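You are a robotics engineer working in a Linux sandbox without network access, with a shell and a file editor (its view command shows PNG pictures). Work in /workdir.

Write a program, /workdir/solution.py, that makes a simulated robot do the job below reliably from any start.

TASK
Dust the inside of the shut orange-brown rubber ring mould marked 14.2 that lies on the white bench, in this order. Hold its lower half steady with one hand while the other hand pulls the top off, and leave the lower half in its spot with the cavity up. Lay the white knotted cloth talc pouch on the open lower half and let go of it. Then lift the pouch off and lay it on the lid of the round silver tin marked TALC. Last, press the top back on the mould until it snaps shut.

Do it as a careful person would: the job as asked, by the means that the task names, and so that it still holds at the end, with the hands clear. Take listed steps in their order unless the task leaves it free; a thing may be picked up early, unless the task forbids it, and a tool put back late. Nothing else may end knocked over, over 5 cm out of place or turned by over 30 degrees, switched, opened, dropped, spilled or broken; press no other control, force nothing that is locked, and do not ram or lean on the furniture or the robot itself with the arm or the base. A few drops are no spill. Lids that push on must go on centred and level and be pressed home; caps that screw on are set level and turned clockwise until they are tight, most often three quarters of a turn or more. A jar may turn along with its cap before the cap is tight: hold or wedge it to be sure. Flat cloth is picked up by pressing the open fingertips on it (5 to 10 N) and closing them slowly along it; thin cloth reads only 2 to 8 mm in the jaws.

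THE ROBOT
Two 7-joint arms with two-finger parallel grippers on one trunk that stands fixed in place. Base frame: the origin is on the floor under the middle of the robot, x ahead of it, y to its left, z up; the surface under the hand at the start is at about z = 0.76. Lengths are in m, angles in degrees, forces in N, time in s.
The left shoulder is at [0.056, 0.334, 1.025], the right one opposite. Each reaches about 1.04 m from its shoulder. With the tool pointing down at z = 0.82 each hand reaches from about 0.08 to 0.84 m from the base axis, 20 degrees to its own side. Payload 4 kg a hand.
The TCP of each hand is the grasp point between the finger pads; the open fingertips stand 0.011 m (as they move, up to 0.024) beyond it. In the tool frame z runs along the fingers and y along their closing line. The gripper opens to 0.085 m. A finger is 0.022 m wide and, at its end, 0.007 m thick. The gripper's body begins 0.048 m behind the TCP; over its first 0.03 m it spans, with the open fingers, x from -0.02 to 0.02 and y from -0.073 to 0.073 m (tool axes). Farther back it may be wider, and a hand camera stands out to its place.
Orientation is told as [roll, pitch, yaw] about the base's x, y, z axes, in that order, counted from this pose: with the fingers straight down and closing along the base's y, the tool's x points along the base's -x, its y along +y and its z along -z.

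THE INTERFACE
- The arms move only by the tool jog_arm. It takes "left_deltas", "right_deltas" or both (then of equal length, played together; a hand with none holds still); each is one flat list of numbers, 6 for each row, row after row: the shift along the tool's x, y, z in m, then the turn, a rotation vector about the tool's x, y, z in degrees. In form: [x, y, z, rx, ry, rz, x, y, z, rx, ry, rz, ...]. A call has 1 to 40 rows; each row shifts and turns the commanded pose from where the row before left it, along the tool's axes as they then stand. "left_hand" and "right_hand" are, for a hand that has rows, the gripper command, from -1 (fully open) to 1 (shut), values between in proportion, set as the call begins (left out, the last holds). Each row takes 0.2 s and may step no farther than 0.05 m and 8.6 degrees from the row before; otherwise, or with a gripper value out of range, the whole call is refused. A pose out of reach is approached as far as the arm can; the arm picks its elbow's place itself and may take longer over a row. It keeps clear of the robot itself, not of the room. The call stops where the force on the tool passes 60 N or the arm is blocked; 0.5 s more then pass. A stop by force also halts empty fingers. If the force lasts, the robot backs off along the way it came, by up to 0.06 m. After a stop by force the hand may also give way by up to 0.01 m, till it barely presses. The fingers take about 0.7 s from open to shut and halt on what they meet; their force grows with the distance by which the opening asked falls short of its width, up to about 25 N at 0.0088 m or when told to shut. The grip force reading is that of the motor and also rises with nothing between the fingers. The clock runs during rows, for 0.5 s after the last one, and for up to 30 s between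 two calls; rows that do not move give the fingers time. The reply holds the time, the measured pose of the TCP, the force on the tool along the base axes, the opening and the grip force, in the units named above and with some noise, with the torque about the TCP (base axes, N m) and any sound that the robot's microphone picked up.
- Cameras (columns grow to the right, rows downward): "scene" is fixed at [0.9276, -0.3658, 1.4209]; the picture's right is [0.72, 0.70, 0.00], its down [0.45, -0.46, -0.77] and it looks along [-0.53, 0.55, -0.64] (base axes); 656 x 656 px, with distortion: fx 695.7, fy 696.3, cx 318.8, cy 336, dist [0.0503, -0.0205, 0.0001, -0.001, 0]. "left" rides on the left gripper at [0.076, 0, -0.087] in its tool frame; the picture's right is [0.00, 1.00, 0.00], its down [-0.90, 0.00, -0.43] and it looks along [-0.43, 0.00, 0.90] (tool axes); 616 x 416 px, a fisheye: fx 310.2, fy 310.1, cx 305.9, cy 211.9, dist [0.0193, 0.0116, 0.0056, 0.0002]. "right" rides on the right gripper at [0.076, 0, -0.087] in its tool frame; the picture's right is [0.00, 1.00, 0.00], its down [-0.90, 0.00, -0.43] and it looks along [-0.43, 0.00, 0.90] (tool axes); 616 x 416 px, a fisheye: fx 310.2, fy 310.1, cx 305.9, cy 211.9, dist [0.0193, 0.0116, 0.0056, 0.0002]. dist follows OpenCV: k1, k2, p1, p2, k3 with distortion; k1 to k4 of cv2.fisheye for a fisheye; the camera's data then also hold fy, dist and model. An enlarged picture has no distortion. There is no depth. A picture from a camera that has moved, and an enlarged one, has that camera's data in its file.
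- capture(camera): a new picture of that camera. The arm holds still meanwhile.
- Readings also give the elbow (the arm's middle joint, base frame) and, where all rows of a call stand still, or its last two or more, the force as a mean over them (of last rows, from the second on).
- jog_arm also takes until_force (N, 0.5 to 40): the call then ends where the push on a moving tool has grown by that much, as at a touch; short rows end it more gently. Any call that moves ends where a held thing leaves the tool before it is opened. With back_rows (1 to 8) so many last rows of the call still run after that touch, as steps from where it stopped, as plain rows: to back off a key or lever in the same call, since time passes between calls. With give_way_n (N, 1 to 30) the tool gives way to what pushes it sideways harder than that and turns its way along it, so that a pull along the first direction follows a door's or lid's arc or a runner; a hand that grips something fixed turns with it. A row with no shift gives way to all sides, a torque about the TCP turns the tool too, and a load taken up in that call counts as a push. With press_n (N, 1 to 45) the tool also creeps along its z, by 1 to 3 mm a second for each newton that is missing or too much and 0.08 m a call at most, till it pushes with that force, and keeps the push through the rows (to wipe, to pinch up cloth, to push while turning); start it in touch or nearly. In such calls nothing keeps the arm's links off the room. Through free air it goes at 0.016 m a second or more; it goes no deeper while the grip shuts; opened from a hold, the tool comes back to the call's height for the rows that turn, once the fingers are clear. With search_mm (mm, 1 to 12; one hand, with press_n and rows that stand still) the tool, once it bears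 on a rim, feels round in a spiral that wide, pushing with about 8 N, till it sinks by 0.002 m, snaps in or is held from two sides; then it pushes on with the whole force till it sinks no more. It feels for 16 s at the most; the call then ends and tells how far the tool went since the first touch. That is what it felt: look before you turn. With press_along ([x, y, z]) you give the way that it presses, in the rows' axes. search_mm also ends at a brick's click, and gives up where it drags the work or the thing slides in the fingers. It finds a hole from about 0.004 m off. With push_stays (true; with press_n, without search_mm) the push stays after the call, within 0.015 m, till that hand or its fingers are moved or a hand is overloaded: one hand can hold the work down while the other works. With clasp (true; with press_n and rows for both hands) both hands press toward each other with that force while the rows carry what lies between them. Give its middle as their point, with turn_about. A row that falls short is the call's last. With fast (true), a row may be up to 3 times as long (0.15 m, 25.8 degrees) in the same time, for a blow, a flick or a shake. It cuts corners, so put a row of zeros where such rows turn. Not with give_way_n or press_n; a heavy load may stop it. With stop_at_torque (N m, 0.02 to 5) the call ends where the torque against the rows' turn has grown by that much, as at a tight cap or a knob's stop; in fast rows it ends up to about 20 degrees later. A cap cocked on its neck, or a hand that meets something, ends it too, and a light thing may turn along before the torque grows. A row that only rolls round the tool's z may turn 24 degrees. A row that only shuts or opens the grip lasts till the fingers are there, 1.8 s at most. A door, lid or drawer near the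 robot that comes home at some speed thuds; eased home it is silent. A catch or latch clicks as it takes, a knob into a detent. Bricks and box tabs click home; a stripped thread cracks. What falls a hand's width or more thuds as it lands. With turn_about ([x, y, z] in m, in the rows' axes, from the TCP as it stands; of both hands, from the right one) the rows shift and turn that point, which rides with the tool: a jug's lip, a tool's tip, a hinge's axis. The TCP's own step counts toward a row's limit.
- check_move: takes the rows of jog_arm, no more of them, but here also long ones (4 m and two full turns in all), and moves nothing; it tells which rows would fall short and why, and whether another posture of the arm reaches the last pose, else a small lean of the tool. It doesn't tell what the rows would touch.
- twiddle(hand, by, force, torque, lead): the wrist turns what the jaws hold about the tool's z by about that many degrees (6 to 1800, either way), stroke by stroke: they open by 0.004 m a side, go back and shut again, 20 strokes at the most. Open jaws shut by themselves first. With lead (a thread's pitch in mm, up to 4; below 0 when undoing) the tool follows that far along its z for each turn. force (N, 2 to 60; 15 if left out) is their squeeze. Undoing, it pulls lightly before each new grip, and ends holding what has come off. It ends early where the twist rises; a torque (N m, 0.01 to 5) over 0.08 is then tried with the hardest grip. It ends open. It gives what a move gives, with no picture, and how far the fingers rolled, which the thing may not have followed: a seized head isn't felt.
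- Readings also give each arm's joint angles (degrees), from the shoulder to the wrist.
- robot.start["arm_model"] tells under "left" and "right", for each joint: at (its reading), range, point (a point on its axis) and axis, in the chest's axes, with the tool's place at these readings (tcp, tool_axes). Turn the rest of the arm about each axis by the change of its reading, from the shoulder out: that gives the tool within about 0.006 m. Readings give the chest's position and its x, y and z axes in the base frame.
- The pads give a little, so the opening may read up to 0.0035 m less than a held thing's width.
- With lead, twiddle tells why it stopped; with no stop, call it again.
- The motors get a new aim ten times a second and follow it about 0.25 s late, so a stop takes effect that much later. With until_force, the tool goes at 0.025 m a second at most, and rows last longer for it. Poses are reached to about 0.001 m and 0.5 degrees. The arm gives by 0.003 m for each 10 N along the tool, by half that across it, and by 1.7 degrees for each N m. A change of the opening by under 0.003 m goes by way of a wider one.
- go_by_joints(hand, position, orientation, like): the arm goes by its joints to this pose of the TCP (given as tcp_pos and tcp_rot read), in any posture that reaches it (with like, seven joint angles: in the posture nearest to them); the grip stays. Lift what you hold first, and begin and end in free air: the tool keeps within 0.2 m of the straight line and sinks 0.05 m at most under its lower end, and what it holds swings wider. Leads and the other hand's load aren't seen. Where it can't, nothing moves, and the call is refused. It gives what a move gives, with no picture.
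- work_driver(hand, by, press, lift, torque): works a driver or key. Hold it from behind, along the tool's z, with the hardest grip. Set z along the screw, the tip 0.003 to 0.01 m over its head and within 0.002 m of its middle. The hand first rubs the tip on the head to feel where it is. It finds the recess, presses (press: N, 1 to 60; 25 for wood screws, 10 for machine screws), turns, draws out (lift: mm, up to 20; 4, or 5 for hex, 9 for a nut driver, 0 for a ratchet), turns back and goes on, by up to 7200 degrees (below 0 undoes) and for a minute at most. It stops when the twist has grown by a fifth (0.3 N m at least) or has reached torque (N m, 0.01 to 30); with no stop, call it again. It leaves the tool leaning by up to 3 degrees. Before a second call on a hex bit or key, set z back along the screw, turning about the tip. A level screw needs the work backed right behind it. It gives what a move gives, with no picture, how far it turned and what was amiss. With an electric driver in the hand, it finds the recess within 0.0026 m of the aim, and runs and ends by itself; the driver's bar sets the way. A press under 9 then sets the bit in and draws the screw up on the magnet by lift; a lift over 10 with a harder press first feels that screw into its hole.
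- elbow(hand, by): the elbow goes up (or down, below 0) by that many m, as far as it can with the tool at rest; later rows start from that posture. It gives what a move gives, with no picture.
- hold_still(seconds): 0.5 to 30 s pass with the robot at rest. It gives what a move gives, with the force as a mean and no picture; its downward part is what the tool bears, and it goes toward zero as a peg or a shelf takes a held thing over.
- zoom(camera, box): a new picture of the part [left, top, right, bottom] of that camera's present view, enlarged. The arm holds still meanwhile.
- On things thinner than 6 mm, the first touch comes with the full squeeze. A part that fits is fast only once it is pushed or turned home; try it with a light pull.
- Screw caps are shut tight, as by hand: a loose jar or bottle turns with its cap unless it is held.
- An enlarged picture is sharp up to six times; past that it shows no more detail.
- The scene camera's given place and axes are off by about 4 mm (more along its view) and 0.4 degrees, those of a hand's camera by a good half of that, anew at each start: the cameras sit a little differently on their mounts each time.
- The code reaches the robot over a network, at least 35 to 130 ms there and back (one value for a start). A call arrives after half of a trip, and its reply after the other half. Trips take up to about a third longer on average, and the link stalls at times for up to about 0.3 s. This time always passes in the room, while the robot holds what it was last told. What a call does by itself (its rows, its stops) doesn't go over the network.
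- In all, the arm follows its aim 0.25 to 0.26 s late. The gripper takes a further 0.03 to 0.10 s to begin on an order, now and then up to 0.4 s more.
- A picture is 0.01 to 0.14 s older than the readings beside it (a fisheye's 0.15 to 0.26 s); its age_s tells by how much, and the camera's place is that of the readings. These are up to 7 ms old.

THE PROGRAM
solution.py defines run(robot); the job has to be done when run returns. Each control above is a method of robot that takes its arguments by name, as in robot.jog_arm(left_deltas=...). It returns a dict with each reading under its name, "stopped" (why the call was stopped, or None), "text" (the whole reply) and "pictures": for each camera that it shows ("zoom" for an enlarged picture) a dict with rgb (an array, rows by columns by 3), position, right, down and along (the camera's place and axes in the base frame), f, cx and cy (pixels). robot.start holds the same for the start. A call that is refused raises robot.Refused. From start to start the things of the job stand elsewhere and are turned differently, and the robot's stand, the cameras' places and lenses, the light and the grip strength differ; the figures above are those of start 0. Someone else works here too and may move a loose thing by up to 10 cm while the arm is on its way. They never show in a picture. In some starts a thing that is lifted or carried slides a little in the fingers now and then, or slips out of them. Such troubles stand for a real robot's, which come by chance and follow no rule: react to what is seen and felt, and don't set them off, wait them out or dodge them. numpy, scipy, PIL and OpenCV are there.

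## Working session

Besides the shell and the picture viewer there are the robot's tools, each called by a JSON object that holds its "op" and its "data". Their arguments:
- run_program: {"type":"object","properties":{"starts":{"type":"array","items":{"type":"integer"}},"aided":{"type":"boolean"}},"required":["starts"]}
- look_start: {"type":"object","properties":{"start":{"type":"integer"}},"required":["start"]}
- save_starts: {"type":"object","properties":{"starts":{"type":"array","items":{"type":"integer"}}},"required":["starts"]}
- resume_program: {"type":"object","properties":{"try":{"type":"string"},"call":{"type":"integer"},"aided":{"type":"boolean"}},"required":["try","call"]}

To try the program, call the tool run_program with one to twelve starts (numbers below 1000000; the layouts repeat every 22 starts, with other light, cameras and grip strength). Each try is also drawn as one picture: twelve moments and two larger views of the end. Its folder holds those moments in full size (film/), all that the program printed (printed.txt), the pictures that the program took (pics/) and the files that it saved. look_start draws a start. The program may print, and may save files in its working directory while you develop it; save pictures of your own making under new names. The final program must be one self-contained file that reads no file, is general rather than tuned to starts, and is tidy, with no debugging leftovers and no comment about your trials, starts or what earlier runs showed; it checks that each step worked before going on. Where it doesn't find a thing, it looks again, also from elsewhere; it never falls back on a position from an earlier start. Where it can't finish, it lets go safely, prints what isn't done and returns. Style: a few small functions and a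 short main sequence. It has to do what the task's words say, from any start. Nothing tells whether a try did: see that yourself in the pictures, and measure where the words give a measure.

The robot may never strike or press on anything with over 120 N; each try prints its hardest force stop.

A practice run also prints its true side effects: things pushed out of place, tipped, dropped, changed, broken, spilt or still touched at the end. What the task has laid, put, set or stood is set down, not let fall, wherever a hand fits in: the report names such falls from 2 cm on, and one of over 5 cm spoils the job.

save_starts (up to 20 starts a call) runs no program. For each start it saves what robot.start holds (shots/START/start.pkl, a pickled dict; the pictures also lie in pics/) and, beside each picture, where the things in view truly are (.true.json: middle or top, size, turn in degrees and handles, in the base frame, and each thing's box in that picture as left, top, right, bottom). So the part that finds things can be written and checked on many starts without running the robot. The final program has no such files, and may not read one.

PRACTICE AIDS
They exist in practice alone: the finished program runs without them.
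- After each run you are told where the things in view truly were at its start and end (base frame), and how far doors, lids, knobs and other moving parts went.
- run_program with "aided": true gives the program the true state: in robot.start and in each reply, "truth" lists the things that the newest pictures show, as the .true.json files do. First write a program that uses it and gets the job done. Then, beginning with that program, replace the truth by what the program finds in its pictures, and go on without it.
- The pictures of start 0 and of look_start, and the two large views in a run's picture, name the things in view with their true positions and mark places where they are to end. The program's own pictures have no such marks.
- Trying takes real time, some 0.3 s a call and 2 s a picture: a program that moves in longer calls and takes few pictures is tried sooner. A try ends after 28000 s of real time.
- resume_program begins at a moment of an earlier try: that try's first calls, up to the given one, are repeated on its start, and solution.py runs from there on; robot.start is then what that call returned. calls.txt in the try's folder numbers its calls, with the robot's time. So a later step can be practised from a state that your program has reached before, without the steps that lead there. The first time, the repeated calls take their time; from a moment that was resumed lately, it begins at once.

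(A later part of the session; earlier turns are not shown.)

{"op": "run_program", "data": {"starts": [1,9,14,15,19,11,18,7], "aided": true}}

```text
start 1: the program crashed; ended at 85 s after 62 calls; force stops 2, the hardest at 81 N; side effects: talc pouch was let fall 3 cm into its place; picture: runs/011_start1/film.png
truly, at the start (base frame, m): ring mould middle [0.57, -0.15, 0.77], turned -90.0 degrees; talc pouch middle [0.683, 0.23, 0.778]; talc tin lid middle [0.795, 0.05, 0.778], turned -90.0 degrees; emergency stop middle [0.755, 0.313, 1.057], slid to 0.0 (shut 0.0, open 0.007); power switch middle [0.745, 0.322, 0.964], turned to 90.0 degrees (shut 0.0, open 90.0); mould top middle [0.57, -0.15, 0.786], turned -90.0 degrees; heat key middle [0.797, 0.359, 0.989], slid to -0.0 (shut 0.0, open 0.002); zero key middle [0.793, 0.363, 0.963], slid to -0.0 (shut 0.0, open 0.002)
truly, at the end (base frame, m): ring mould middle [0.57, -0.15, 0.77], turned -90.0 degrees; talc pouch middle [0.716, 0.284, 0.778]; talc tin lid middle [0.795, 0.05, 0.778], turned -90.0 degrees; power switch middle [0.745, 0.322, 0.964], turned to 90.0 degrees (shut 0.0, open 90.0); zero key middle [0.793, 0.363, 0.963], slid to -0.0 (shut 0.0, open 0.002); time minus key middle [0.812, 0.385, 0.963], slid to -0.0 (shut 0.0, open 0.002); third program key middle [0.828, 0.411, 0.936], slid to -0.0 (shut 0.0, open 0.002); mould top middle [0.571, -0.261, 0.769], turned -90.0 degrees; time plus key middle [0.832, 0.407, 0.963], slid to -0.0 (shut 0.0, open 0.002); second program key middle [0.848, 0.433, 0.936], slid to -0.0 (shut 0.0, open 0.002); first program key middle [0.867, 0.455, 0.936], slid to -0.0 (shut 0.0, open 0.002); bench scale tare button middle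 [0.784, -0.375, 0.779], slid to -0.0 (shut 0.0, open 0.002); talc tin middle [0.795, 0.05, 0.771], turned -90.0 degrees; rubber stamp middle [0.79, -0.49, 0.796], turned -84.0 degrees; mould top middle [0.894, 0.487, 0.786], turned -79.0 degrees; ring mould middle [0.894, 0.487, 0.77], turned -79.0 degrees
truly, parts that move: emergency stop slides from 0 (shut) to 7 (open) mm: 0 at the start, 0 to 0 on the way, 0 at the end; power switch turns from 0 (shut) to 90 (open) degrees: 90 at the start, 90 to 90 on the way, 90 at the end; heat key slides from 0 (shut) to 2 (open) mm: -0 at the start, -0 to -0 on the way, -0 at the end; zero key slides from 0 (shut) to 2 (open) mm: -0 at the start, -0 to -0 on the way, -0 at the end; bench scale tare button slides from 0 (shut) to 2 (open) mm: -0 at the start, -0 to -0 on the way, -0 at the end; top unit drawer slides from 0 (shut) to 370 (open) mm: -0 at the start, -0 to -0 on the way, -0 at the end; third program key slides from 0 (shut) to 2 (open) mm: -0 at the start, -0 to -0 on the way, -0 at the end; time minus key slides from 0 (shut) to 2 (open) mm: -0 at the start, -0 to -0 on the way, -0 at the end
Traceback (most recent call last):
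  File "solution.py", line 283, in run
    _run(SPY)
    ~~~~^^^^^
  File "solution.py", line 220, in run
    carry(left,0,'low',HALF,0)
    ~~~~~^^^^^^^^^^^^^^^^^^^^^
  File "solution.py", line 182, in carry
    left.move(g+0.05*UP); left.touch_down(0.05); left.grip(0)
    ~~~~~~~~~^^^^^^^^^^^
  File "solution.py", line 124, in move
    check(not stopped, f"the {self.name} hand was {stopped}")
    ~~~~~^^^^^^^^^^^^^^^^^^^^^^^^^^^^^^^^^^^^^^^^^^^^^^^^^^^^
  File "solution.py", line 44, in check
    raise Mishap(problem)
<run_path>.Mishap: the left hand was stopped in row 4 (left hand): the force on the tool passed its limit at 60 N (the readings are from after the stop); the commanded pose is now the measured one

start 9: the program ran to its end; ended at 155 s after 127 calls; force stops 1, the hardest at 69 N; side effects: talc pouch was let fall 2 cm into its place; picture: runs/011_start9/film.png
truly, at the start (base frame, m): ring mould middle [0.57, -0.1, 0.77], turned -90.0 degrees; talc pouch middle [0.667, 0.291, 0.778]; talc tin lid middle [0.795, 0.1, 0.778], turned -90.0 degrees; mould top middle [0.57, -0.1, 0.786], turned -90.0 degrees; power switch middle [0.745, 0.372, 0.964], turned to 90.0 degrees (shut 0.0, open 90.0); heat key middle [0.797, 0.41, 0.989], slid to -0.0 (shut 0.0, open 0.002); fan key middle [0.817, 0.432, 0.989], slid to -0.0 (shut 0.0, open 0.002); time minus key middle [0.812, 0.435, 0.963], slid to -0.0 (shut 0.0, open 0.002); bench scale tare button middle [0.784, -0.325, 0.779], slid to -0.0 (shut 0.0, open 0.002); talc tin middle [0.795, 0.1, 0.771], turned -90.0 degrees; back key middle [0.836, 0.453, 0.989], slid to -0.0 (shut 0.0, open 0.002); time plus key middle [0.832, 0.457, 0.963], slid to -0.0 (shut 0.0, open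 0.002); wax ring middle [0.791, -0.06, 0.767], turned -104.0 degrees; third program key middle [0.828, 0.461, 0.936], slid to -0.0 (shut 0.0, open 0.002); steel ring tray middle [0.8, -0.07, 0.768], turned -88.0 degrees; wax ring middle [0.796, -0.019, 0.767], turned -82.0 degrees
truly, at the end (base frame, m): ring mould middle [0.571, -0.099, 0.77], turned -89.0 degrees; talc pouch middle [0.694, 0.346, 0.778]; talc tin lid middle [0.795, 0.1, 0.778], turned -90.0 degrees; mould top middle [0.571, -0.099, 0.786], turned -90.0 degrees; wax ring middle [0.791, -0.06, 0.767], turned -104.0 degrees; wax ring middle [0.796, -0.019, 0.767], turned -82.0 degrees; steel ring tray middle [0.8, -0.07, 0.768], turned -88.0 degrees; talc tin middle [0.795, 0.1, 0.771], turned -90.0 degrees; power switch middle [0.745, 0.372, 0.964], turned to 90.0 degrees (shut 0.0, open 90.0); bench scale middle [0.87, -0.27, 0.769], turned -90.0 degrees; wax offcut middle [0.902, -0.003, 0.764], turned -50.0 degrees; ring size mandrel middle [0.97, -0.08, 0.837], turned -90.0 degrees; zero key middle [0.793, 0.413, 0.963], slid to -0.0 (shut 0.0, open 0.002); rubber stamp middle [0.79, -0.44, 0.796], turned -84.0 degrees; time minus key middle [0.812, 0.435, 0.963], slid to -0.0 (shut 0.0, open 0.002); scrap wax tub middle [0.95, 0.11, 0.787], turned -95.0 degrees
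truly, parts that move: power switch turns from 0 (shut) to 90 (open) degrees: 90 at the start, 90 to 90 on the way, 90 at the end; heat key slides from 0 (shut) to 2 (open) mm: -0 at the start, -0 to -0 on the way, -0 at the end; fan key slides from 0 (shut) to 2 (open) mm: -0 at the start, -0 to -0 on the way, -0 at the end; time minus key slides from 0 (shut) to 2 (open) mm: -0 at the start, -0 to -0 on the way, -0 at the end; bench scale tare button slides from 0 (shut) to 2 (open) mm: -0 at the start, -0 to -0 on the way, -0 at the end; back key slides from 0 (shut) to 2 (open) mm: -0 at the start, -0 to -0 on the way, -0 at the end; time plus key slides from 0 (shut) to 2 (open) mm: -0 at the start, -0 to -0 on the way, -0 at the end; third program key slides from 0 (shut) to 2 (open) mm: -0 at the start, -0 to -0 on the way, -0 at the end

start 14: the program crashed; ended at 86 s after 53 calls; force stops 1, the hardest at 60 N; side effects: key start was pressed out of turn; key stop is still touched; picture: runs/011_start14/film.png
truly, at the start (base frame, m): ring mould middle [0.57, -0.15, 0.77], turned -90.0 degrees; talc pouch middle [0.623, 0.269, 0.778]; talc tin lid middle [0.795, 0.05, 0.778], turned -90.0 degrees; mould top middle [0.57, -0.15, 0.786], turned -90.0 degrees; power switch middle [0.745, 0.322, 0.964], turned to 90.0 degrees (shut 0.0, open 90.0); wax ring middle [0.791, -0.11, 0.767], turned -104.0 degrees; bench scale tare button middle [0.784, -0.375, 0.779], slid to -0.0 (shut 0.0, open 0.002); steel ring tray middle [0.8, -0.12, 0.768], turned -88.0 degrees; wax ring middle [0.796, -0.069, 0.767], turned -82.0 degrees; talc tin middle [0.795, 0.05, 0.771], turned -90.0 degrees; rubber stamp middle [0.79, -0.49, 0.796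], turned -84.0 degrees; bench scale middle [0.87, -0.32, 0.769], turned -90.0 degrees
truly, at the end (base frame, m): ring mould middle [0.57, -0.15, 0.77], turned -90.0 degrees; talc pouch middle [0.859, 0.495, 0.803]; talc tin lid middle [0.795, 0.05, 0.778], turned -90.0 degrees; mould top middle [0.91, 0.483, 0.786], turned -56.0 degrees; ring mould middle [0.91, 0.483, 0.77], turned -59.0 degrees; mould top middle [0.895, 0.545, 0.786], turned -89.0 degrees; ring mould middle [0.895, 0.545, 0.77], turned -89.0 degrees; mould top middle [0.891, 0.6, 0.787], turned -91.0 degrees; ring mould middle [0.891, 0.6, 0.77], turned -91.0 degrees; mould top middle [0.872, 0.652, 0.789], turned -89.0 degrees; ring mould middle [0.872, 0.652, 0.77], turned -89.0 degrees; parts bin middle [0.98, 0.595, 0.913], turned -89.0 degrees; mould top middle [0.57, -0.259, 0.769], turned -90.0 degrees; mould top middle [0.883, 0.713, 0.787], turned -90.0 degrees; ring mould middle [0.883, 0.713, 0.77], turned -90.0 degrees; power switch middle [0.745, 0.322, 0.964], turned to 90.0 degrees (shut 0.0, open 90.0)
truly, parts that move: power switch turns from 0 (shut) to 90 (open) degrees: 90 at the start, 90 to 90 on the way, 90 at the end; bench scale tare button slides from 0 (shut) to 2 (open) mm: -0 at the start, -0 to -0 on the way, -0 at the end; top unit drawer slides from 0 (shut) to 370 (open) mm: -0 at the start, -0 to -0 on the way, -0 at the end; zero key slides from 0 (shut) to 2 (open) mm: -0 at the start, -0 to -0 on the way, -0 at the end
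Traceback (most recent call last):
  File "solution.py", line 187, in carry
    left.move(np.append(T(target)-np.linalg.norm(off)*heading(az2),z),30,180+az2,step=0.02)
    ~~~~~~~~~^^^^^^^^^^^^^^^^^^^^^^^^^^^^^^^^^^^^^^^^^^^^^^^^^^^^^^^^^^^^^^^^^^^^^^^^^^^^^^
  File "solution.py", line 124, in move
    check(not stopped, f"the {self.name} hand was {stopped}")
    ~~~~~^^^^^^^^^^^^^^^^^^^^^^^^^^^^^^^^^^^^^^^^^^^^^^^^^^^^
  File "solution.py", line 44, in check
    raise Mishap(problem)
<run_path>.Mishap: the left hand was stopped in row 21 (left hand): the force on the tool passed its limit at 60 N (the readings are from after the stop); the commanded pose is now the measured one

During handling of the above exception, another exception occurred:

Traceback (most recent call last):
  File "solution.py", line 283, in run
    _run(SPY)
    ~~~~^^^^^
  File "solution.py", line 220, in run
    carry(left,0,'low',HALF,0)
    ~~~~~^^^^^^^^^^^^^^^^^^^^^
  File "solution.py", line 190, in carry
    dbg('MISHAP',m); left.let_go(); support=0; continue
                     ~~~~~~~~~~~^^
  File "solution.py", line 160, in let_go
    self.rise(BENCH + 0.13)
    ~~~~~~~~~^^^^^^^^^^^^^^
  File "solution.py", line 152, in rise
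    self.move(np.append(self.position[:2], z))
    ~~~~~~~~~^^^^^^^^^^^^^^^^^^^^^^^^^^^^^^^^^
  File "solution.py", line 124, in move
    check(not stopped, f"the {self.name} hand was {stopped}")
    ~~~~~^^^^^^^^^^^^^^^^^^^^^^^^^^^^^^^^^^^^^^^^^^^^^^^^^^^^
  File "solution.py", line 44, in check
    raise Mishap(problem)
<run_path>.Mishap: the left hand was stopped in row 3 (left hand): the arm was blocked (hand on something outside); the commanded pose is now the measured one

start 15: the program ran to its end; ended at 136 s after 98 calls; force stops 0; side effects: none; picture: runs/011_start15/film.png
truly, at the start (base frame, m): ring mould middle [0.47, -0.05, 0.77], turned -90.0 degrees; talc pouch middle [0.534, 0.034, 0.778]; talc tin lid middle [0.695, 0.15, 0.778], turned -90.0 degrees; emergency stop middle [0.655, 0.413, 1.057], slid to 0.0 (shut 0.0, open 0.007); mould top middle [0.47, -0.05, 0.786], turned -90.0 degrees; bench scale tare button middle [0.684, -0.275, 0.779], slid to -0.0 (shut 0.0, open 0.002); wax ring middle [0.691, -0.01, 0.767], turned -104.0 degrees; rubber stamp middle [0.69, -0.39, 0.796], turned -84.0 degrees; bench scale middle [0.77, -0.22, 0.769], turned -90.0 degrees; steel ring tray middle [0.7, -0.02, 0.768], turned -88.0 degrees; wax ring middle [0.696, 0.031, 0.767], turned -82.0 degrees; talc tin middle [0.695, 0.15, 0.771], turned -90.0 degrees; wax offcut middle [0.802, 0.047, 0.764], turned -50.0 degrees; ring size mandrel middle [0.87, -0.03, 0.837], turned -90.0 degrees; ink pad middle [0.72, -0.53, 0.768], turned -90.0 degrees
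truly, at the end (base frame, m): ring mould middle [0.469, -0.05, 0.77], turned -90.0 degrees; talc pouch middle [0.696, 0.152, 0.801]; talc tin lid middle [0.695, 0.15, 0.778], turned -90.0 degrees; mould top middle [0.469, -0.05, 0.786], turned -90.0 degrees; wax ring middle [0.691, -0.01, 0.767], turned -104.0 degrees; wax ring middle [0.696, 0.031, 0.767], turned -82.0 degrees; steel ring tray middle [0.7, -0.02, 0.768], turned -88.0 degrees; emergency stop middle [0.655, 0.413, 1.057], slid to 0.0 (shut 0.0, open 0.007); talc tin middle [0.695, 0.15, 0.771], turned -90.0 degrees; bench scale tare button middle [0.684, -0.275, 0.779], slid to -0.0 (shut 0.0, open 0.002); bench scale middle [0.77, -0.22, 0.769], turned -90.0 degrees; wax offcut middle [0.802, 0.047, 0.764], turned -50.0 degrees; ring size mandrel middle [0.87, -0.03, 0.837], turned -90.0 degrees; rubber stamp middle [0.69, -0.39, 0.796], turned -84.0 degrees; wax offcut middle [0.852, 0.139, 0.767], turned -120.0 degrees; wax offcut middle [0.831, 0.179, 0.767], turned -80.0 degrees
truly, parts that move: emergency stop slides from 0 (shut) to 7 (open) mm: 0 at the start, 0 to 0 on the way, 0 at the end; bench scale tare button slides from 0 (shut) to 2 (open) mm: -0 at the start, -0 to -0 on the way, -0 at the end; power switch turns from 0 (shut) to 90 (open) degrees: 90 at the start, 90 to 90 on the way, 90 at the end; zero key slides from 0 (shut) to 2 (open) mm: -0 at the start, -0 to -0 on the way, -0 at the end

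start 19: the program ran to its end; ended at 139 s after 99 calls; force stops 0; side effects: none; picture: runs/011_start19/film.png
truly, at the start (base frame, m): ring mould middle [0.52, -0.15, 0.77], turned -90.0 degrees; talc pouch middle [0.461, -0.005, 0.778]; talc tin lid middle [0.745, 0.05, 0.778], turned -90.0 degrees; mould top middle [0.52, -0.15, 0.786], turned -90.0 degrees; emergency stop middle [0.705, 0.313, 1.057], slid to 0.0 (shut 0.0, open 0.007); power switch middle [0.695, 0.322, 0.964], turned to 90.0 degrees (shut 0.0, open 90.0); heat key middle [0.747, 0.359, 0.989], slid to -0.0 (shut 0.0, open 0.002); bench scale tare button middle [0.734, -0.375, 0.779], slid to -0.0 (shut 0.0, open 0.002); wax ring middle [0.741, -0.11, 0.767], turned -104.0 degrees; fan key middle [0.767, 0.381, 0.989], slid to -0.0 (shut 0.0, open 0.002); steel ring tray middle [0.75, -0.12, 0.768], turned -88.0 degrees; wax ring middle [0.746, -0.069, 0.767], turned -82.0 degrees; rubber stamp middle [0.74, -0.49, 0.796], turned -84.0 degrees; talc tin middle [0.745, 0.05, 0.771], turned -90.0 degrees
truly, at the end (base frame, m): ring mould middle [0.52, -0.15, 0.77], turned -90.0 degrees; talc pouch middle [0.744, 0.045, 0.801]; talc tin lid middle [0.745, 0.05, 0.778], turned -90.0 degrees; mould top middle [0.52, -0.15, 0.786], turned -90.0 degrees; wax ring middle [0.741, -0.11, 0.767], turned -104.0 degrees; wax ring middle [0.746, -0.069, 0.767], turned -82.0 degrees; steel ring tray middle [0.75, -0.12, 0.768], turned -88.0 degrees; talc tin middle [0.745, 0.05, 0.771], turned -90.0 degrees; bench scale tare button middle [0.734, -0.375, 0.779], slid to -0.0 (shut 0.0, open 0.002); bench scale middle [0.82, -0.32, 0.769], turned -90.0 degrees; wax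 offcut middle [0.852, -0.053, 0.764], turned -50.0 degrees; ring size mandrel middle [0.92, -0.13, 0.837], turned -90.0 degrees; rubber stamp middle [0.74, -0.49, 0.796], turned -84.0 degrees; wax offcut middle [0.902, 0.039, 0.767], turned -120.0 degrees; wax offcut middle [0.881, 0.079, 0.767], turned -80.0 degrees; scrap wax tub middle [0.9, 0.06, 0.787], turned -95.0 degrees
truly, parts that move: emergency stop slides from 0 (shut) to 7 (open) mm: 0 at the start, 0 to 0 on the way, 0 at the end; power switch turns from 0 (shut) to 90 (open) degrees: 90 at the start, 90 to 90 on the way, 90 at the end; heat key slides from 0 (shut) to 2 (open) mm: -0 at the start, -0 to -0 on the way, -0 at the end; bench scale tare button slides from 0 (shut) to 2 (open) mm: -0 at the start, -0 to -0 on the way, -0 at the end; fan key slides from 0 (shut) to 2 (open) mm: -0 at the start, -0 to -0 on the way, -0 at the end; top unit drawer slides from 0 (shut) to 370 (open) mm: -0 at the start, -0 to -0 on the way, -0 at the end; zero key slides from 0 (shut) to 2 (open) mm: -0 at the start, -0 to -0 on the way, -0 at the end

start 11: the program ran to its end; ended at 143 s after 98 calls; force stops 0; side effects: none; picture: runs/011_start11/film.png
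truly, at the start (base frame, m): ring mould middle [0.57, -0.1, 0.77], turned -90.0 degrees; talc pouch middle [0.633, 0.088, 0.778]; talc tin lid middle [0.795, 0.1, 0.778], turned -90.0 degrees; mould top middle [0.57, -0.1, 0.786], turned -90.0 degrees; bench scale tare button middle [0.784, -0.325, 0.779], slid to -0.0 (shut 0.0, open 0.002); wax ring middle [0.791, -0.06, 0.767], turned -104.0 degrees; talc tin middle [0.795, 0.1, 0.771], turned -90.0 degrees; steel ring tray middle [0.8, -0.07, 0.768], turned -88.0 degrees; rubber stamp middle [0.79, -0.44, 0.796], turned -84.0 degrees; stop key middle [0.856, 0.475, 0.989], slid to -0.0 (shut 0.0, open 0.002); wax ring middle [0.796, -0.019, 0.767], turned -82.0 degrees; temp minus key middle [0.852, 0.479, 0.963], slid to -0.0 (shut 0.0, open 0.002)
truly, at the end (base frame, m): ring mould middle [0.571, -0.1, 0.77], turned -90.0 degrees; talc pouch middle [0.793, 0.094, 0.801]; talc tin lid middle [0.795, 0.1, 0.778], turned -90.0 degrees; mould top middle [0.571, -0.1, 0.786], turned -90.0 degrees; wax ring middle [0.791, -0.06, 0.767], turned -104.0 degrees; wax ring middle [0.796, -0.019, 0.767], turned -82.0 degrees; steel ring tray middle [0.8, -0.07, 0.768], turned -88.0 degrees; talc tin middle [0.795, 0.1, 0.771], turned -90.0 degrees; bench scale tare button middle [0.784, -0.325, 0.779], slid to -0.0 (shut 0.0, open 0.002); bench scale middle [0.87, -0.27, 0.769], turned -90.0 degrees; wax offcut middle [0.902, -0.003, 0.764], turned -50.0 degrees; ring size mandrel middle [0.97, -0.08, 0.837], turned -90.0 degrees; rubber stamp middle [0.79, -0.44, 0.796], turned -84.0 degrees; wax offcut middle [0.952, 0.089, 0.767], turned -120.0 degrees; wax offcut middle [0.931, 0.129, 0.767], turned -80.0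 degrees; scrap wax tub middle [0.95, 0.11, 0.787], turned -95.0 degrees
truly, parts that move: bench scale tare button slides from 0 (shut) to 2 (open) mm: -0 at the start, -0 to -0 on the way, -0 at the end; stop key slides from 0 (shut) to 2 (open) mm: -0 at the start, -0 to -0 on the way, -0 at the end; temp minus key slides from 0 (shut) to 2 (open) mm: -0 at the start, -0 to -0 on the way, -0 at the end; top unit drawer slides from 0 (shut) to 370 (open) mm: -0 at the start, -0 to -0 on the way, -0 at the end; power switch turns from 0 (shut) to 90 (open) degrees: 90 at the start, 90 to 90 on the way, 90 at the end; zero key slides from 0 (shut) to 2 (open) mm: -0 at the start, -0 to -0 on the way, -0 at the end

start 18: the program ran to its end; ended at 147 s after 101 calls; force stops 0; side effects: none; picture: runs/011_start18/film.png
truly, at the start (base frame, m): ring mould middle [0.57, -0.1, 0.77], turned -90.0 degrees; talc pouch middle [0.571, 0.2, 0.778]; talc tin lid middle [0.795, 0.1, 0.778], turned -90.0 degrees; emergency stop middle [0.755, 0.363, 1.057], slid to 0.0 (shut 0.0, open 0.007); power switch middle [0.745, 0.372, 0.964], turned to 90.0 degrees (shut 0.0, open 90.0); mould top middle [0.57, -0.1, 0.786], turned -90.0 degrees; heat key middle [0.797, 0.409, 0.989], slid to -0.0 (shut 0.0, open 0.002); zero key middle [0.793, 0.413, 0.963], slid to -0.0 (shut 0.0, open 0.002); fan key middle [0.817, 0.431, 0.989], slid to -0.0 (shut 0.0, open 0.002); talc tin middle [0.795, 0.1, 0.771], turned -90.0 degrees; back key middle [0.836, 0.453, 0.989], slid to -0.0 (shut 0.0, open 0.002); time plus key middle [0.832, 0.457, 0.963], slid to -0.0 (shut 0.0, open 0.002); stop key middle [0.856, 0.475, 0.989], slid to -0.0 (shut 0.0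, open 0.002); temp minus key middle [0.852, 0.479, 0.963], slid to -0.0 (shut 0.0, open 0.002)
truly, at the end (base frame, m): ring mould middle [0.569, -0.098, 0.77], turned -91.0 degrees; talc pouch middle [0.793, 0.096, 0.801]; talc tin lid middle [0.795, 0.1, 0.778], turned -90.0 degrees; mould top middle [0.569, -0.098, 0.786], turned -90.0 degrees; wax ring middle [0.791, -0.06, 0.767], turned -104.0 degrees; wax ring middle [0.796, -0.019, 0.767], turned -82.0 degrees; steel ring tray middle [0.8, -0.07, 0.768], turned -88.0 degrees; talc tin middle [0.795, 0.1, 0.771], turned -90.0 degrees; bench scale tare button middle [0.784, -0.325, 0.779], slid to -0.0 (shut 0.0, open 0.002); bench scale middle [0.87, -0.27, 0.769], turned -90.0 degrees; wax offcut middle [0.902, -0.003, 0.764], turned -50.0 degrees; ring size mandrel middle [0.97, -0.08, 0.837], turned -90.0 degrees; rubber stamp middle [0.79, -0.44, 0.796], turned -84.0 degrees; wax offcut middle [0.952, 0.089, 0.767], turned -120.0 degrees; wax offcut middle [0.931, 0.129, 0.767], turned -80.0 degrees; scrap wax tub middle [0.95, 0.11, 0.787], turned -95.0 degrees
truly, parts that move: emergency stop slides from 0 (shut) to 7 (open) mm: 0 at the start, 0 to 0 on the way, 0 at the end; power switch turns from 0 (shut) to 90 (open) degrees: 90 at the start, 90 to 90 on the way, 90 at the end; heat key slides from 0 (shut) to 2 (open) mm: -0 at the start, -0 to -0 on the way, -0 at the end; zero key slides from 0 (shut) to 2 (open) mm: -0 at the start, -0 to -0 on the way, -0 at the end; fan key slides from 0 (shut) to 2 (open) mm: -0 at the start, -0 to -0 on the way, -0 at the end; back key slides from 0 (shut) to 2 (open) mm: -0 at the start, -0 to -0 on the way, -0 at the end; time plus key slides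 from 0 (shut) to 2 (open) mm: -0 at the start, -0 to -0 on the way, -0 at the end; stop key slides from 0 (shut) to 2 (open) mm: -0 at the start, -0 to -0 on the way, -0 at the end

start 7: the program crashed; ended at 104 s after 66 calls; force stops 4, the hardest at 73 N; side effects: power switch was changed; picture: runs/011_start7/film.png
truly, at the start (base frame, m): ring mould middle [0.57, -0.1, 0.77], turned -90.0 degrees; talc pouch middle [0.579, 0.258, 0.778]; talc tin lid middle [0.795, 0.1, 0.778], turned -90.0 degrees; mould top middle [0.57, -0.1, 0.786], turned -90.0 degrees; bench scale tare button middle [0.784, -0.325, 0.779], slid to -0.0 (shut 0.0, open 0.002); wax ring middle [0.791, -0.06, 0.767], turned -104.0 degrees; steel ring tray middle [0.8, -0.07, 0.768], turned -88.0 degrees; wax ring middle [0.796, -0.019, 0.767], turned -82.0 degrees; bench scale middle [0.87, -0.27, 0.769], turned -90.0 degrees; rubber stamp middle [0.79, -0.44, 0.796], turned -84.0 degrees
truly, at the end (base frame, m): ring mould middle [0.571, -0.101, 0.77], turned -90.0 degrees; talc pouch middle [0.763, 0.439, 0.778]; talc tin lid middle [0.795, 0.1, 0.778], turned -90.0 degrees; third program key middle [0.828, 0.461, 0.936], slid to -0.0 (shut 0.0, open 0.002); zero key middle [0.793, 0.413, 0.963], slid to -0.0 (shut 0.0, open 0.002); time minus key middle [0.812, 0.435, 0.963], slid to -0.0 (shut 0.0, open 0.002); power switch middle [0.745, 0.372, 0.964], turned to -0.0 degrees (shut 0.0, open 90.0); second program key middle [0.847, 0.483, 0.936], slid to -0.0 (shut 0.0, open 0.002); first program key middle [0.867, 0.505, 0.936], slid to -0.0 (shut 0.0, open 0.002); mould top middle [0.894, 0.538, 0.786], turned -79.0 degrees; mould top middle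 [0.572, -0.208, 0.769], turned -90.0 degrees; ring mould middle [0.894, 0.538, 0.77], turned -79.0 degrees; wax ring middle [0.873, 0.617, 0.868], turned -160.0 degrees; mould top middle [0.895, 0.596, 0.786], turned -89.0 degrees; ring mould middle [0.895, 0.596, 0.77], turned -89.0 degrees; wax ring middle [0.868, 0.662, 0.873], turned 5.0 degrees
truly, parts that move: bench scale tare button slides from 0 (shut) to 2 (open) mm: -0 at the start, -0 to -0 on the way, -0 at the end; top unit drawer slides from 0 (shut) to 370 (open) mm: -0 at the start, -0 to -0 on the way, -0 at the end; power switch turns from 0 (shut) to 90 (open) degrees: 90 at the start, -0 to 90 on the way, -0 at the end; zero key slides from 0 (shut) to 2 (open) mm: -0 at the start, -0 to -0 on the way, -0 at the end; heat key slides from 0 (shut) to 2 (open) mm: -0 at the start, -0 to -0 on the way, -0 at the end; time minus key slides from 0 (shut) to 2 (open) mm: -0 at the start, -0 to -0 on the way, -0 at the end; third program key slides from 0 (shut) to 2 (open) mm: -0 at the start, -0 to -0 on the way, -0 at the end; time plus key slides from 0 (shut) to 2 (open) mm: -0 at the start, -0 to -0 on the way, -0 at the end
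Traceback (most recent call last):
  File "solution.py", line 187, in carry
    left.move(np.append(T(target)-np.linalg.norm(off)*heading(az2),z),30,180+az2,step=0.02)
    ~~~~~~~~~^^^^^^^^^^^^^^^^^^^^^^^^^^^^^^^^^^^^^^^^^^^^^^^^^^^^^^^^^^^^^^^^^^^^^^^^^^^^^^
  File "solution.py", line 124, in move
    check(not stopped, f"the {self.name} hand was {stopped}")
    ~~~~~^^^^^^^^^^^^^^^^^^^^^^^^^^^^^^^^^^^^^^^^^^^^^^^^^^^^
  File "solution.py", line 44, in check
    raise Mishap(problem)
<run_path>.Mishap: the left hand was stopped in row 5 (left hand): the force on the tool passed its limit at 60 N (the readings are from after the stop); the commanded pose is now the measured one

During handling of the above exception, another exception occurred:

Traceback (most recent call last):
  File "solution.py", line 283, in run
    _run(SPY)
    ~~~~^^^^^
  File "solution.py", line 220, in run
    carry(left,0,'low',HALF,0)
    ~~~~~^^^^^^^^^^^^^^^^^^^^^
  File "solution.py", line 190, in carry
    dbg('MISHAP',m); left.let_go(); support=0; continue
                     ~~~~~~~~~~~^^
  File "solution.py", line 160, in let_go
    self.rise(BENCH + 0.13)
    ~~~~~~~~~^^^^^^^^^^^^^^
  File "solution.py", line 152, in rise
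    self.move(np.append(self.position[:2], z))
    ~~~~~~~~~^^^^^^^^^^^^^^^^^^^^^^^^^^^^^^^^^
  File "solution.py", line 124, in move
    check(not stopped, f"the {self.name} hand was {stopped}")
    ~~~~~^^^^^^^^^^^^^^^^^^^^^^^^^^^^^^^^^^^^^^^^^^^^^^^^^^^^
  File "solution.py", line 44, in check
    raise Mishap(problem)
<run_path>.Mishap: the left hand was stopped in row 3 (left hand): the force on the tool passed its limit at 60 N (the readings are from after the stop); the commanded pose is now the measured one
```

```bash
cd /workdir && for s in 1 9; do echo == $s; awk 'NR>=38 && NR<=75' runs/011_start$s/log.txt | grep -v 'look<' | cut -c1-190; done
```

```text
== 1
39 move<pair t56.9 L [0.4629, 0.0261, 0.9794] [-0.1, 30.2, -180.0] F[-0.4, 0.5, -0.4] w0.0855 g0.1  
41 move<run t58.7 L [0.6308, -0.0088, 0.9571] [-0.3, 30.0, -180.0] F[-0.1, 0.5, -0.1] w0.0855 g0.1  
43 move<pair t59.7 L [0.6066, -0.0336, 0.9579] [-0.1, 30.0, -180.0] F[-0.1, 0.8, -0.4] w0.0855 g0.1  
45 move<over t62.3 L [0.6387, 0.2528, 0.9118] [0.2, 30.2, 153.4] F[-0.4, 0.0, 0.2] w0.0855 g0.1   top=[0.894, 0.487, 0.786, -79.0, 0] low=[0.894, 0.487, 0.77, -79.0, 0]
47 move<pair t63.5 L [0.606, 0.2408, 0.912] [-0.3, 29.9, 153.6] F[-0.4, -0.1, 0.2] w0.0855 g0.0   low=[0.57, -0.15, 0.77, -90.0, 0] top=[0.571, -0.261, 0.769, -90.0, 0] top=[0.894, 0.487, 0.
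49 move<carry t65.1 L [0.6814, 0.2299, 0.8396] [0.4, 29.9, 153.9] F[-0.8, 0.8, 0.5] w0.0855 g0.0   low=[0.57, -0.15, 0.77, -90.0, 0] top=[0.571, -0.261, 0.769, -90.0, 0] low=[0.894, 0.487, 0
50 shift<touch_down t70.8 L [0.6811, 0.2298, 0.7869] [0.4, 29.9, 153.9] F[0.0, -0.1, -1.2] w0.0855 g0.0   low=[0.57, -0.15, 0.77, -90.0, 0] top=[0.571, -0.261, 0.769, -90.0, 0] low=[0.894, 0
51 grip<carry t73.4 L [0.6822, 0.2294, 0.7881] [0.3, 30.2, 153.4] F[-0.7, 1.0, 3.5] w0.0148 g26.4   low=[0.57, -0.15, 0.77, -90.0, 0] pouch=[0.685, 0.23, 0.778, 0, 0] top=[0.571, -0.261, 0.7
52 move<carry t74.8 L [0.6819, 0.2309, 0.8297] [-0.1, 29.8, 153.6] F[-0.1, 0.2, -1.1] w0.0148 g22.8   low=[0.57, -0.15, 0.77, -90.0, 0] pouch=[0.686, 0.232, 0.815, 0, 0] top=[0.571, -0.261, 
53 move<carry t76.7 L [0.7191, 0.2822, 0.8296] [-9.8, 30.3, 150.2] F[-2.6, -1.7, 1.0] w0.0148 g22.7 ['stops so far: 1, the hardest at 81 N', 'stopped in row 8 (left hand): the force on the t
MISHAP the left hand was stopped in row 8 (left hand): the force on the tool passed its limit at 81 N (the readings are from after the stop); the commanded pose is now the measured one
54 shift<touch_down t77.5 L [0.7184, 0.2798, 0.8278] [-8.8, 29.6, 150.8] F[-1.3, 0.0, -0.5] w0.0148 g23.4 ['stops so far: 1, the hardest at 81 N', 'TOUCH']  low=[0.57, -0.15, 0.77, -90.0, 0]
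55 grip<let_go t78.8 L [0.7189, 0.2799, 0.8281] [-9.0, 29.5, 150.5] F[-1.6, -1.1, 0.1] w0.0853 g0.1 ['stops so far: 1, the hardest at 81 N']  low=[0.57, -0.15, 0.77, -90.0, 0] pouch=[0.716, 
56 shift<let_go t79.8 L [0.7005, 0.2865, 0.863] [-8.5, 29.4, 150.9] F[0.6, 0.5, -0.3] w0.0853 g0.2 ['stops so far: 1, the hardest at 81 N']  low=[0.57, -0.15, 0.77, -90.0, 0] top=[0.571, -0.
57 move<rise t80.9 L [0.6978, 0.2835, 0.8893] [-0.4, 30.4, 150.0] F[-2.1, -1.9, -1.9] w0.0853 g0.2 ['stops so far: 1, the hardest at 81 N']  low=[0.57, -0.15, 0.77, -90.0, 0] top=[0.571, -0.
58 move<over t82.1 L [0.6703, 0.3022, 0.9099] [0.7, 29.7, 160.8] F[0.5, 0.3, 0.6] w0.0853 g0.0 ['stops so far: 1, the hardest at 81 N']  low=[0.57, -0.15, 0.77, -90.0, 0] top=[0.571, -0.261,
60 move<pair t83.3 L [0.6381, 0.2873, 0.9097] [0.0, 29.9, 159.9] F[-0.7, 0.8, 0.0] w0.0853 g0.0 ['stops so far: 1, the hardest at 81 N']  low=[0.57, -0.15, 0.77, -90.0, 0] top=[0.571, -0.261
62 move<carry t84.6 L [0.6919, 0.2847, 0.8644] [-0.1, 30.3, 159.8] F[-1.2, 0.2, 1.0] w0.0853 g0.1 ['stops so far: 2, the hardest at 81 N', 'stopped in row 4 (left hand): the force on the too
== 9
38 move<pair t57.2 L [0.4651, 0.0767, 0.9802] [0.1, 30.3, 180.0] F[0.2, -0.7, 0.5] w0.0851 g0.0  
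40 move<run t59.0 L [0.629, 0.0376, 0.9583] [-0.3, 29.8, 180.0] F[-0.4, -0.7, 0.2] w0.0851 g0.0  
42 move<pair t60.1 L [0.6039, 0.0132, 0.9604] [-0.1, 30.3, 179.9] F[-0.6, 0.4, 0.5] w0.0851 g0.0  
44 move<over t62.8 L [0.6226, 0.3087, 0.9081] [0.1, 29.9, 161.0] F[0.4, 0.8, 0.1] w0.0851 g0.1   top=[0.894, 0.538, 0.786, -79.0, 0] low=[0.894, 0.538, 0.77, -79.0, 0]
46 move<pair t63.8 L [0.5911, 0.2937, 0.9087] [0.0, 30.0, 161.4] F[0.4, 0.7, 0.1] w0.0851 g0.0   low=[0.571, -0.1, 0.77, -90.0, 0] top=[0.569, -0.178, 0.769, -89.0, 0] top=[0.894, 0.538, 0.7
48 move<carry t65.2 L [0.6661, 0.2892, 0.8406] [0.1, 29.9, 161.3] F[0.0, 0.7, 0.0] w0.0851 g0.0   low=[0.571, -0.1, 0.77, -90.0, 0] top=[0.569, -0.178, 0.769, -89.0, 0] low=[0.894, 0.538, 0.
49 shift<touch_down t71.0 L [0.6651, 0.2894, 0.7891] [0.1, 30.0, 161.3] F[-0.6, 0.0, -0.2] w0.0851 g0.0   low=[0.571, -0.1, 0.77, -90.0, 0] top=[0.569, -0.178, 0.769, -89.0, 0] low=[0.894, 0
50 grip<carry t73.7 L [0.6656, 0.2895, 0.7914] [-0.1, 30.3, 160.8] F[-0.4, 0.9, 3.9] w0.0122 g35.5   low=[0.571, -0.1, 0.77, -90.0, 0] pouch=[0.669, 0.29, 0.778, 0, 0] top=[0.569, -0.178, 0.
51 move<carry t75.1 L [0.6673, 0.2909, 0.8288] [0.2, 29.7, 161.4] F[0.0, 0.2, -0.5] w0.0119 g35.1   low=[0.571, -0.1, 0.77, -90.0, 0] pouch=[0.671, 0.292, 0.811, 0, 0] top=[0.569, -0.178, 0.
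52 move<carry t77.0 L [0.6983, 0.3419, 0.8275] [-7.5, 29.7, 155.8] F[-2.8, -0.7, 1.0] w0.0119 g34.0 ['stops so far: 1, the hardest at 69 N', 'stopped in row 8 (left hand): the force on the t
MISHAP the left hand was stopped in row 8 (left hand): the force on the tool passed its limit at 69 N (the readings are from after the stop); the commanded pose is now the measured one
53 shift<touch_down t77.8 L [0.6985, 0.3413, 0.8263] [-7.2, 29.8, 155.9] F[-0.6, -0.3, -0.6] w0.0119 g34.2 ['stops so far: 1, the hardest at 69 N', 'TOUCH']  low=[0.571, -0.1, 0.77, -90.0, 0
54 grip<let_go t79.1 L [0.6983, 0.3418, 0.8266] [-7.3, 29.6, 155.7] F[-2.7, -1.3, 1.1] w0.0848 g0.1 ['stops so far: 1, the hardest at 69 N']  low=[0.571, -0.1, 0.77, -90.0, 0] pouch=[0.694, 
55 shift<let_go t80.1 L [0.678, 0.346, 0.8612] [-6.9, 29.3, 156.2] F[0.1, 0.1, 1.0] w0.0848 g0.0 ['stops so far: 1, the hardest at 69 N']  low=[0.571, -0.1, 0.77, -90.0, 0] top=[0.569, -0.17
56 move<rise t81.1 L [0.6791, 0.347, 0.8888] [0.3, 29.9, 156.1] F[-0.8, -0.3, 0.0] w0.0848 g0.1 ['stops so far: 1, the hardest at 69 N']  low=[0.571, -0.1, 0.77, -90.0, 0] top=[0.569, -0.178
57 move<over t82.3 L [0.6454, 0.358, 0.9117] [-0.1, 30.3, 164.8] F[-0.4, -0.8, 0.2] w0.0848 g0.0 ['stops so far: 1, the hardest at 69 N']  low=[0.571, -0.1, 0.77, -90.0, 0] top=[0.569, -0.17
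59 move<pair t83.3 L [0.6155, 0.3401, 0.9126] [0.1, 29.7, 164.8] F[-0.5, 0.2, -0.1] w0.0848 g0.0 ['stops so far: 1, the hardest at 69 N']  low=[0.571, -0.1, 0.77, -90.0, 0] top=[0.569, -0.17
61 move<carry t84.9 L [0.6928, 0.3469, 0.8406] [0.0, 31.0, 164.7] F[-4.4, 1.5, 2.0] w0.0848 g0.1 ['stops so far: 1, the hardest at 69 N']  low=[0.571, -0.1, 0.77, -90.0, 0] top=[0.569, -0.17
62 shift<touch_down t86.1 L [0.693, 0.3474, 0.8386] [-0.1, 31.2, 164.6] F[-2.4, 0.5, -0.4] w0.0848 g0.1 ['stops so far: 1, the hardest at 69 N', 'TOUCH']  low=[0.571, -0.1, 0.77, -90.0, 0] t
63 grip<carry t87.5 L [0.692, 0.3474, 0.8391] [-0.1, 30.7, 164.7] F[-3.6, 2.2, -0.3] w0.0001 g23.3 ['stops so far: 1, the hardest at 69 N']  low=[0.571, -0.1, 0.77, -90.0, 0] top=[0.569, -0.
64 grip<let_go t89.6 L [0.6921, 0.3472, 0.8387] [-0.1, 30.8, 164.7] F[0.7, 0.1, 0.3] w0.0852 g0.1 ['stops so far: 1, the hardest at 69 N']  low=[0.571, -0.1, 0.77, -90.0, 0] top=[0.569, -0.1
65 shift<let_go t90.7 L [0.6734, 0.3508, 0.8749] [-0.3, 29.9, 164.6] F[-0.6, -0.8, 0.6] w0.0852 g0.0 ['stops so far: 1, the hardest at 69 N']  low=[0.571, -0.1, 0.77, -90.0, 0] top=[0.569, -
66 move<rise t91.6 L [0.6735, 0.3509, 0.8898] [0.3, 30.0, 164.9] F[-0.1, 0.1, -0.1] w0.0852 g0.0 ['stops so far: 1, the hardest at 69 N']  low=[0.571, -0.1, 0.77, -90.0, 0] top=[0.569, -0.17
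67 move<over t92.8 L [0.6451, 0.3597, 0.9107] [0.1, 30.1, 164.9] F[0.4, -0.9, -0.8] w0.0852 g0.0 ['stops so far: 1, the hardest at 69 N']  low=[0.571, -0.1, 0.77, -90.0, 0] top=[0.569, -0.17
69 move<pair t93.8 L [0.6134, 0.3415, 0.909] [0.1, 30.1, 164.9] F[0.6, 0.1, 0.0] w0.0852 g0.0 ['stops so far: 1, the hardest at 69 N']  low=[0.571, -0.1, 0.77, -90.0, 0] top=[0.569, -0.178, 
71 move<carry t95.4 L [0.6958, 0.3469, 0.844] [-0.8, 32.0, 164.2] F[-9.0, 0.3, 4.5] w0.0852 g0.1 ['stops so far: 1, the hardest at 69 N']  low=[0.571, -0.1, 0.77, -90.0, 0] top=[0.569, -0.17
72 shift<touch_down t96.7 L [0.6964, 0.3471, 0.8434] [-0.9, 32.3, 164.2] F[0.1, 0.5, -0.6] w0.0852 g0.0 ['stops so far: 1, the hardest at 69 N', 'TOUCH']  low=[0.571, -0.1, 0.77, -90.0, 0] t
73 grip<carry t98.2 L [0.6964, 0.3471, 0.8433] [-0.9, 32.3, 164.2] F[-0.1, -0.5, 0.4] w0.0 g29.1 ['stops so far: 1, the hardest at 69 N']  low=[0.571, -0.1, 0.77, -90.0, 0] top=[0.569, -0.17
```

```bash
cd /workdir && for s in 14 7; do echo == $s; awk 'NR>=40 && NR<=62' runs/011_start$s/log.txt | cut -c1-200; done; cat dev/panel.py
```

```text
== 14
40 look<pair  
41 move<over t58.8 L [0.5896, 0.2325, 0.9092] [0.3, 29.9, -131.1] F[1.3, -0.9, 0.3] w0.0851 g0.1   top=[0.894, 0.487, 0.786, -79.0, 0] low=[0.894, 0.487, 0.77, -79.0, 0]
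42 look<pair   low=[0.57, -0.15, 0.77, -90.0, 0] top=[0.57, -0.259, 0.769, -90.0, 0] top=[0.894, 0.487, 0.786, -79.0, 0] low=[0.894, 0.487, 0.77, -79.0, 0]
43 move<pair t60.2 L [0.5914, 0.1965, 0.9087] [-0.3, 30.1, -131.4] F[0.1, -0.3, 0.1] w0.0851 g0.0   low=[0.57, -0.15, 0.77, -90.0, 0] top=[0.57, -0.259, 0.769, -90.0, 0] top=[0.894, 0.487, 0.786, -79.
44 look<pair   low=[0.57, -0.15, 0.77, -90.0, 0] top=[0.57, -0.259, 0.769, -90.0, 0] top=[0.894, 0.487, 0.786, -79.0, 0] low=[0.894, 0.487, 0.77, -79.0, 0]
45 move<carry t61.7 L [0.6233, 0.2687, 0.8397] [-0.1, 29.9, -131.1] F[0.0, 0.3, -0.2] w0.0851 g0.0   low=[0.57, -0.15, 0.77, -90.0, 0] top=[0.57, -0.259, 0.769, -90.0, 0] low=[0.894, 0.487, 0.77, -79.
46 shift<touch_down t67.5 L [0.6233, 0.2689, 0.7889] [-0.1, 29.9, -131.1] F[-0.3, -0.2, 0.5] w0.0851 g0.1   low=[0.57, -0.15, 0.77, -90.0, 0] top=[0.57, -0.259, 0.769, -90.0, 0] low=[0.894, 0.487, 0.7
47 grip<carry t69.5 L [0.6236, 0.2685, 0.7908] [0.2, 30.0, -130.9] F[-0.1, 0.3, 3.4] w0.0151 g24.7   low=[0.57, -0.15, 0.77, -90.0, 0] pouch=[0.624, 0.271, 0.778, 0, 0] top=[0.57, -0.259, 0.769, -90.0
48 move<carry t70.8 L [0.6223, 0.2688, 0.8295] [0.0, 29.6, -131.2] F[-0.5, -0.7, -0.7] w0.0141 g25.4   low=[0.57, -0.15, 0.77, -90.0, 0] pouch=[0.622, 0.271, 0.813, 0, 0] top=[0.57, -0.259, 0.769, -90
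49 move<carry t75.5 L [0.8821, 0.5012, 0.8432] [-3.2, 31.6, -178.4] F[-0.7, -2.2, -0.1] w0.0126 g25.4 ['stops so far: 1, the hardest at 60 N', 'stopped in row 21 (left hand): the force on the tool pas
MISHAP the left hand was stopped in row 21 (left hand): the force on the tool passed its limit at 60 N (the readings are from after the stop); the commanded pose is now the measured one
50 shift<touch_down t76.5 L [0.8825, 0.5008, 0.8431] [-3.1, 31.7, -178.6] F[-0.1, -2.3, -0.1] w0.0129 g26.0 ['stops so far: 1, the hardest at 60 N', 'TOUCH']  low=[0.57, -0.15, 0.77, -90.0, 0] top=[0.
51 grip<let_go t82.1 L [0.8834, 0.4923, 0.8398] [-4.9, 32.5, 179.9] F[-3.2, -11.5, -3.3] w0.0319 g0.1 ['heard: click, click', 'stops so far: 1, the hardest at 60 N']  low=[0.57, -0.15, 0.77, -90.0, 0]
52 shift<let_go t83.8 L [0.862, 0.4886, 0.8353] [-3.6, 28.0, -177.0] F[-1.5, -3.5, -0.4] w0.0445 g0.0 ['heard: click, click, click, click', 'stops so far: 2, the hardest at 60 N', 'stopped in row 3 (l
53 move<rise t86.0 L [0.86, 0.4889, 0.8348] [-4.5, 27.8, -175.1] F[-6.1, -2.0, -1.3] w0.0489 g0.1 ['stops so far: 3, the hardest at 60 N', 'stopped in row 3 (left hand): the arm was blocked (hand on s
== 7
40 look<pair  
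41 move<over t58.3 L [0.5505, 0.2197, 0.9081] [-0.1, 30.0, -126.3] F[-0.1, -1.4, -0.1] w0.0849 g0.0  
42 look<pair  
43 move<pair t59.5 L [0.557, 0.1843, 0.9093] [-0.2, 30.0, -125.9] F[0.2, -0.1, -0.5] w0.0849 g0.0  
44 look<pair  
45 move<carry t61.0 L [0.5793, 0.2579, 0.8414] [0.2, 30.2, -126.2] F[1.2, 0.2, -0.6] w0.0849 g0.1   low=[0.894, 0.538, 0.77, -79.0, 0] top=[0.894, 0.538, 0.786, -79.0, 0]
46 shift<touch_down t66.8 L [0.5785, 0.2569, 0.7893] [0.2, 30.2, -126.2] F[0.0, -1.0, -0.4] w0.0849 g0.1   low=[0.571, -0.101, 0.77, -90.0, 0] top=[0.572, -0.208, 0.769, -90.0, 0] low=[0.894, 0.538, 0
47 grip<carry t69.7 L [0.5788, 0.2568, 0.7918] [0.6, 30.2, -126.0] F[-0.9, -0.7, 4.5] w0.0125 g37.9   low=[0.571, -0.101, 0.77, -90.0, 0] pouch=[0.582, 0.259, 0.778, 0, 0] top=[0.572, -0.208, 0.769, -
48 move<carry t71.1 L [0.5787, 0.2578, 0.8285] [-0.5, 30.0, -126.6] F[0.3, -0.3, 0.1] w0.0125 g37.2   low=[0.571, -0.101, 0.77, -90.0, 0] pouch=[0.583, 0.26, 0.81, 0, 0] top=[0.572, -0.208, 0.769, -90
49 move<carry t74.3 L [0.7541, 0.4182, 0.8302] [-0.8, 31.6, -158.1] F[9.6, 4.9, 5.7] w0.0125 g37.2 ['heard: click', 'stops so far: 1, the hardest at 73 N', 'stopped in row 14 (left hand): the force on
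MISHAP the left hand was stopped in row 14 (left hand): the force on the tool passed its limit at 73 N (the readings are from after the stop); the commanded pose is now the measured one
50 shift<touch_down t77.3 L [0.7121, 0.3887, 0.7952] [-3.5, 30.5, -158.1] F[0.2, 0.7, 1.2] w0.0125 g36.8 ['stops so far: 1, the hardest at 73 N', 'TOUCH']  low=[0.571, -0.101, 0.77, -90.0, 0] pouch=[0
51 grip<let_go t78.7 L [0.7118, 0.389, 0.7947] [-3.5, 30.4, -158.1] F[-0.8, 0.5, -0.6] w0.0852 g0.2 ['stops so far: 1, the hardest at 73 N']  low=[0.571, -0.101, 0.77, -90.0, 0] top=[0.572, -0.208, 0.
52 shift<let_go t79.7 L [0.6921, 0.3812, 0.8309] [-3.2, 29.9, -157.7] F[-2.0, 2.6, 2.7] w0.0852 g0.1 ['stops so far: 1, the hardest at 73 N']  low=[0.571, -0.101, 0.77, -90.0, 0] top=[0.572, -0.208, 0
53 move<rise t80.9 L [0.6935, 0.3787, 0.8893] [-0.4, 32.0, -158.9] F[1.2, 0.2, 0.1] w0.0852 g0.1 ['stops so far: 1, the hardest at 73 N']  low=[0.571, -0.101, 0.77, -90.0, 0] top=[0.572, -0.208, 0.769
54 move<over t81.8 L [0.6718, 0.3643, 0.9098] [0.0, 30.5, -151.1] F[-0.2, -0.6, 0.5] w0.0852 g0.0 ['stops so far: 1, the hardest at 73 N']  low=[0.571, -0.101, 0.77, -90.0, 0] top=[0.572, -0.208, 0.76
55 look<pair   low=[0.571, -0.101, 0.77, -90.0, 0] top=[0.572, -0.208, 0.769, -90.0, 0] top=[0.894, 0.538, 0.786, -79.0, 0] low=[0.894, 0.538, 0.77, -79.0, 0]
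56 move<pair t83.1 L [0.6614, 0.3309, 0.908] [-0.1, 29.7, -151.2] F[0.0, -0.2, -0.2] w0.0852 g0.1 ['stops so far: 1, the hardest at 73 N']  low=[0.571, -0.101, 0.77, -90.0, 0] top=[0.572, -0.208, 0.76
57 look<pair   low=[0.571, -0.101, 0.77, -90.0, 0] top=[0.572, -0.208, 0.769, -90.0, 0] top=[0.894, 0.538, 0.786, -79.0, 0] low=[0.894, 0.538, 0.77, -79.0, 0]
58 move<carry t84.6 L [0.7145, 0.3916, 0.8417] [0.1, 29.9, -151.4] F[0.1, 1.2, 0.4] w0.0852 g0.2 ['stops so far: 1, the hardest at 73 N']  low=[0.571, -0.101, 0.77, -90.0, 0] top=[0.572, -0.208, 0.769
59 shift<touch_down t90.3 L [0.7165, 0.3901, 0.7917] [0.1, 30.0, -151.5] F[-0.1, 0.7, 1.0] w0.0852 g0.0 ['stops so far: 1, the hardest at 73 N']  low=[0.571, -0.101, 0.77, -90.0, 0] top=[0.572, -0.208
60 grip<carry t92.5 L [0.7167, 0.39, 0.7943] [0.1, 30.1, -151.5] F[-0.4, 0.0, 4.6] w0.0123 g42.8 ['stops so far: 1, the hardest at 73 N']  low=[0.571, -0.101, 0.77, -90.0, 0] pouch=[0.719, 0.389, 0.77
61 move<carry t93.9 L [0.7152, 0.3895, 0.8272] [-0.2, 29.9, -151.2] F[0.2, -0.3, -0.6] w0.0118 g41.4 ['stops so far: 1, the hardest at 73 N']  low=[0.571, -0.101, 0.77, -90.0, 0] pouch=[0.718, 0.387, 
import pickle,json,sys
sys.path.insert(0,'dev')
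import os; os.chdir('/tmp')
from lib import *
os.chdir('/workdir')
from PIL import Image
n=np.array([-0.73,0.65,0.21]); n/=np.linalg.norm(n); u=np.cross(n,[0,0,-1.]); u/=np.linalg.norm(u); u*=np.sign(u[0]); v=np.cross(n,u); v*=np.sign(v[2])
O=np.array([0.745,0.461,0.99])-[0.52,-0.05,0]
u0,u1,v0,v1,d=[float(a) for a in sys.argv[1:6]]
C=np.array([O+a*u+b*v-c*n for a in (u0,u1) for b in (v0,v1) for c in (0.002,d)])
sys.stdout.write(str(C.round(3))+'\n')
ims=[]
for i in [6,9,17,18,20,15]:
    s=pickle.load(open(f'shots/{i}/start.pkl','rb')); pic=s['pictures']['scene']
    M=np.array([t for t in json.load(open(f'shots/{i}/pics/000_scene.true.json'))['things'] if t['name']=='ring mould'][0]['centre']); M[2]=0
    im=(255*(pic['rgb']/255.)**0.6).astype(np.uint8).copy()
    q=project(pic,C+M)
    for a in range(8):
        for b in (1,2,4):
            if a^b>a: cv2.line(im,tuple(int(x) for x in q[a]),tuple(int(x) for x in q[a^b]),(0,255,0),1)
    ims.append(im[:,256:])
Image.fromarray(np.vstack([np.hstack(ims[:3]),np.hstack(ims[3:])])).resize((900,984)).save('view/a.png')
```

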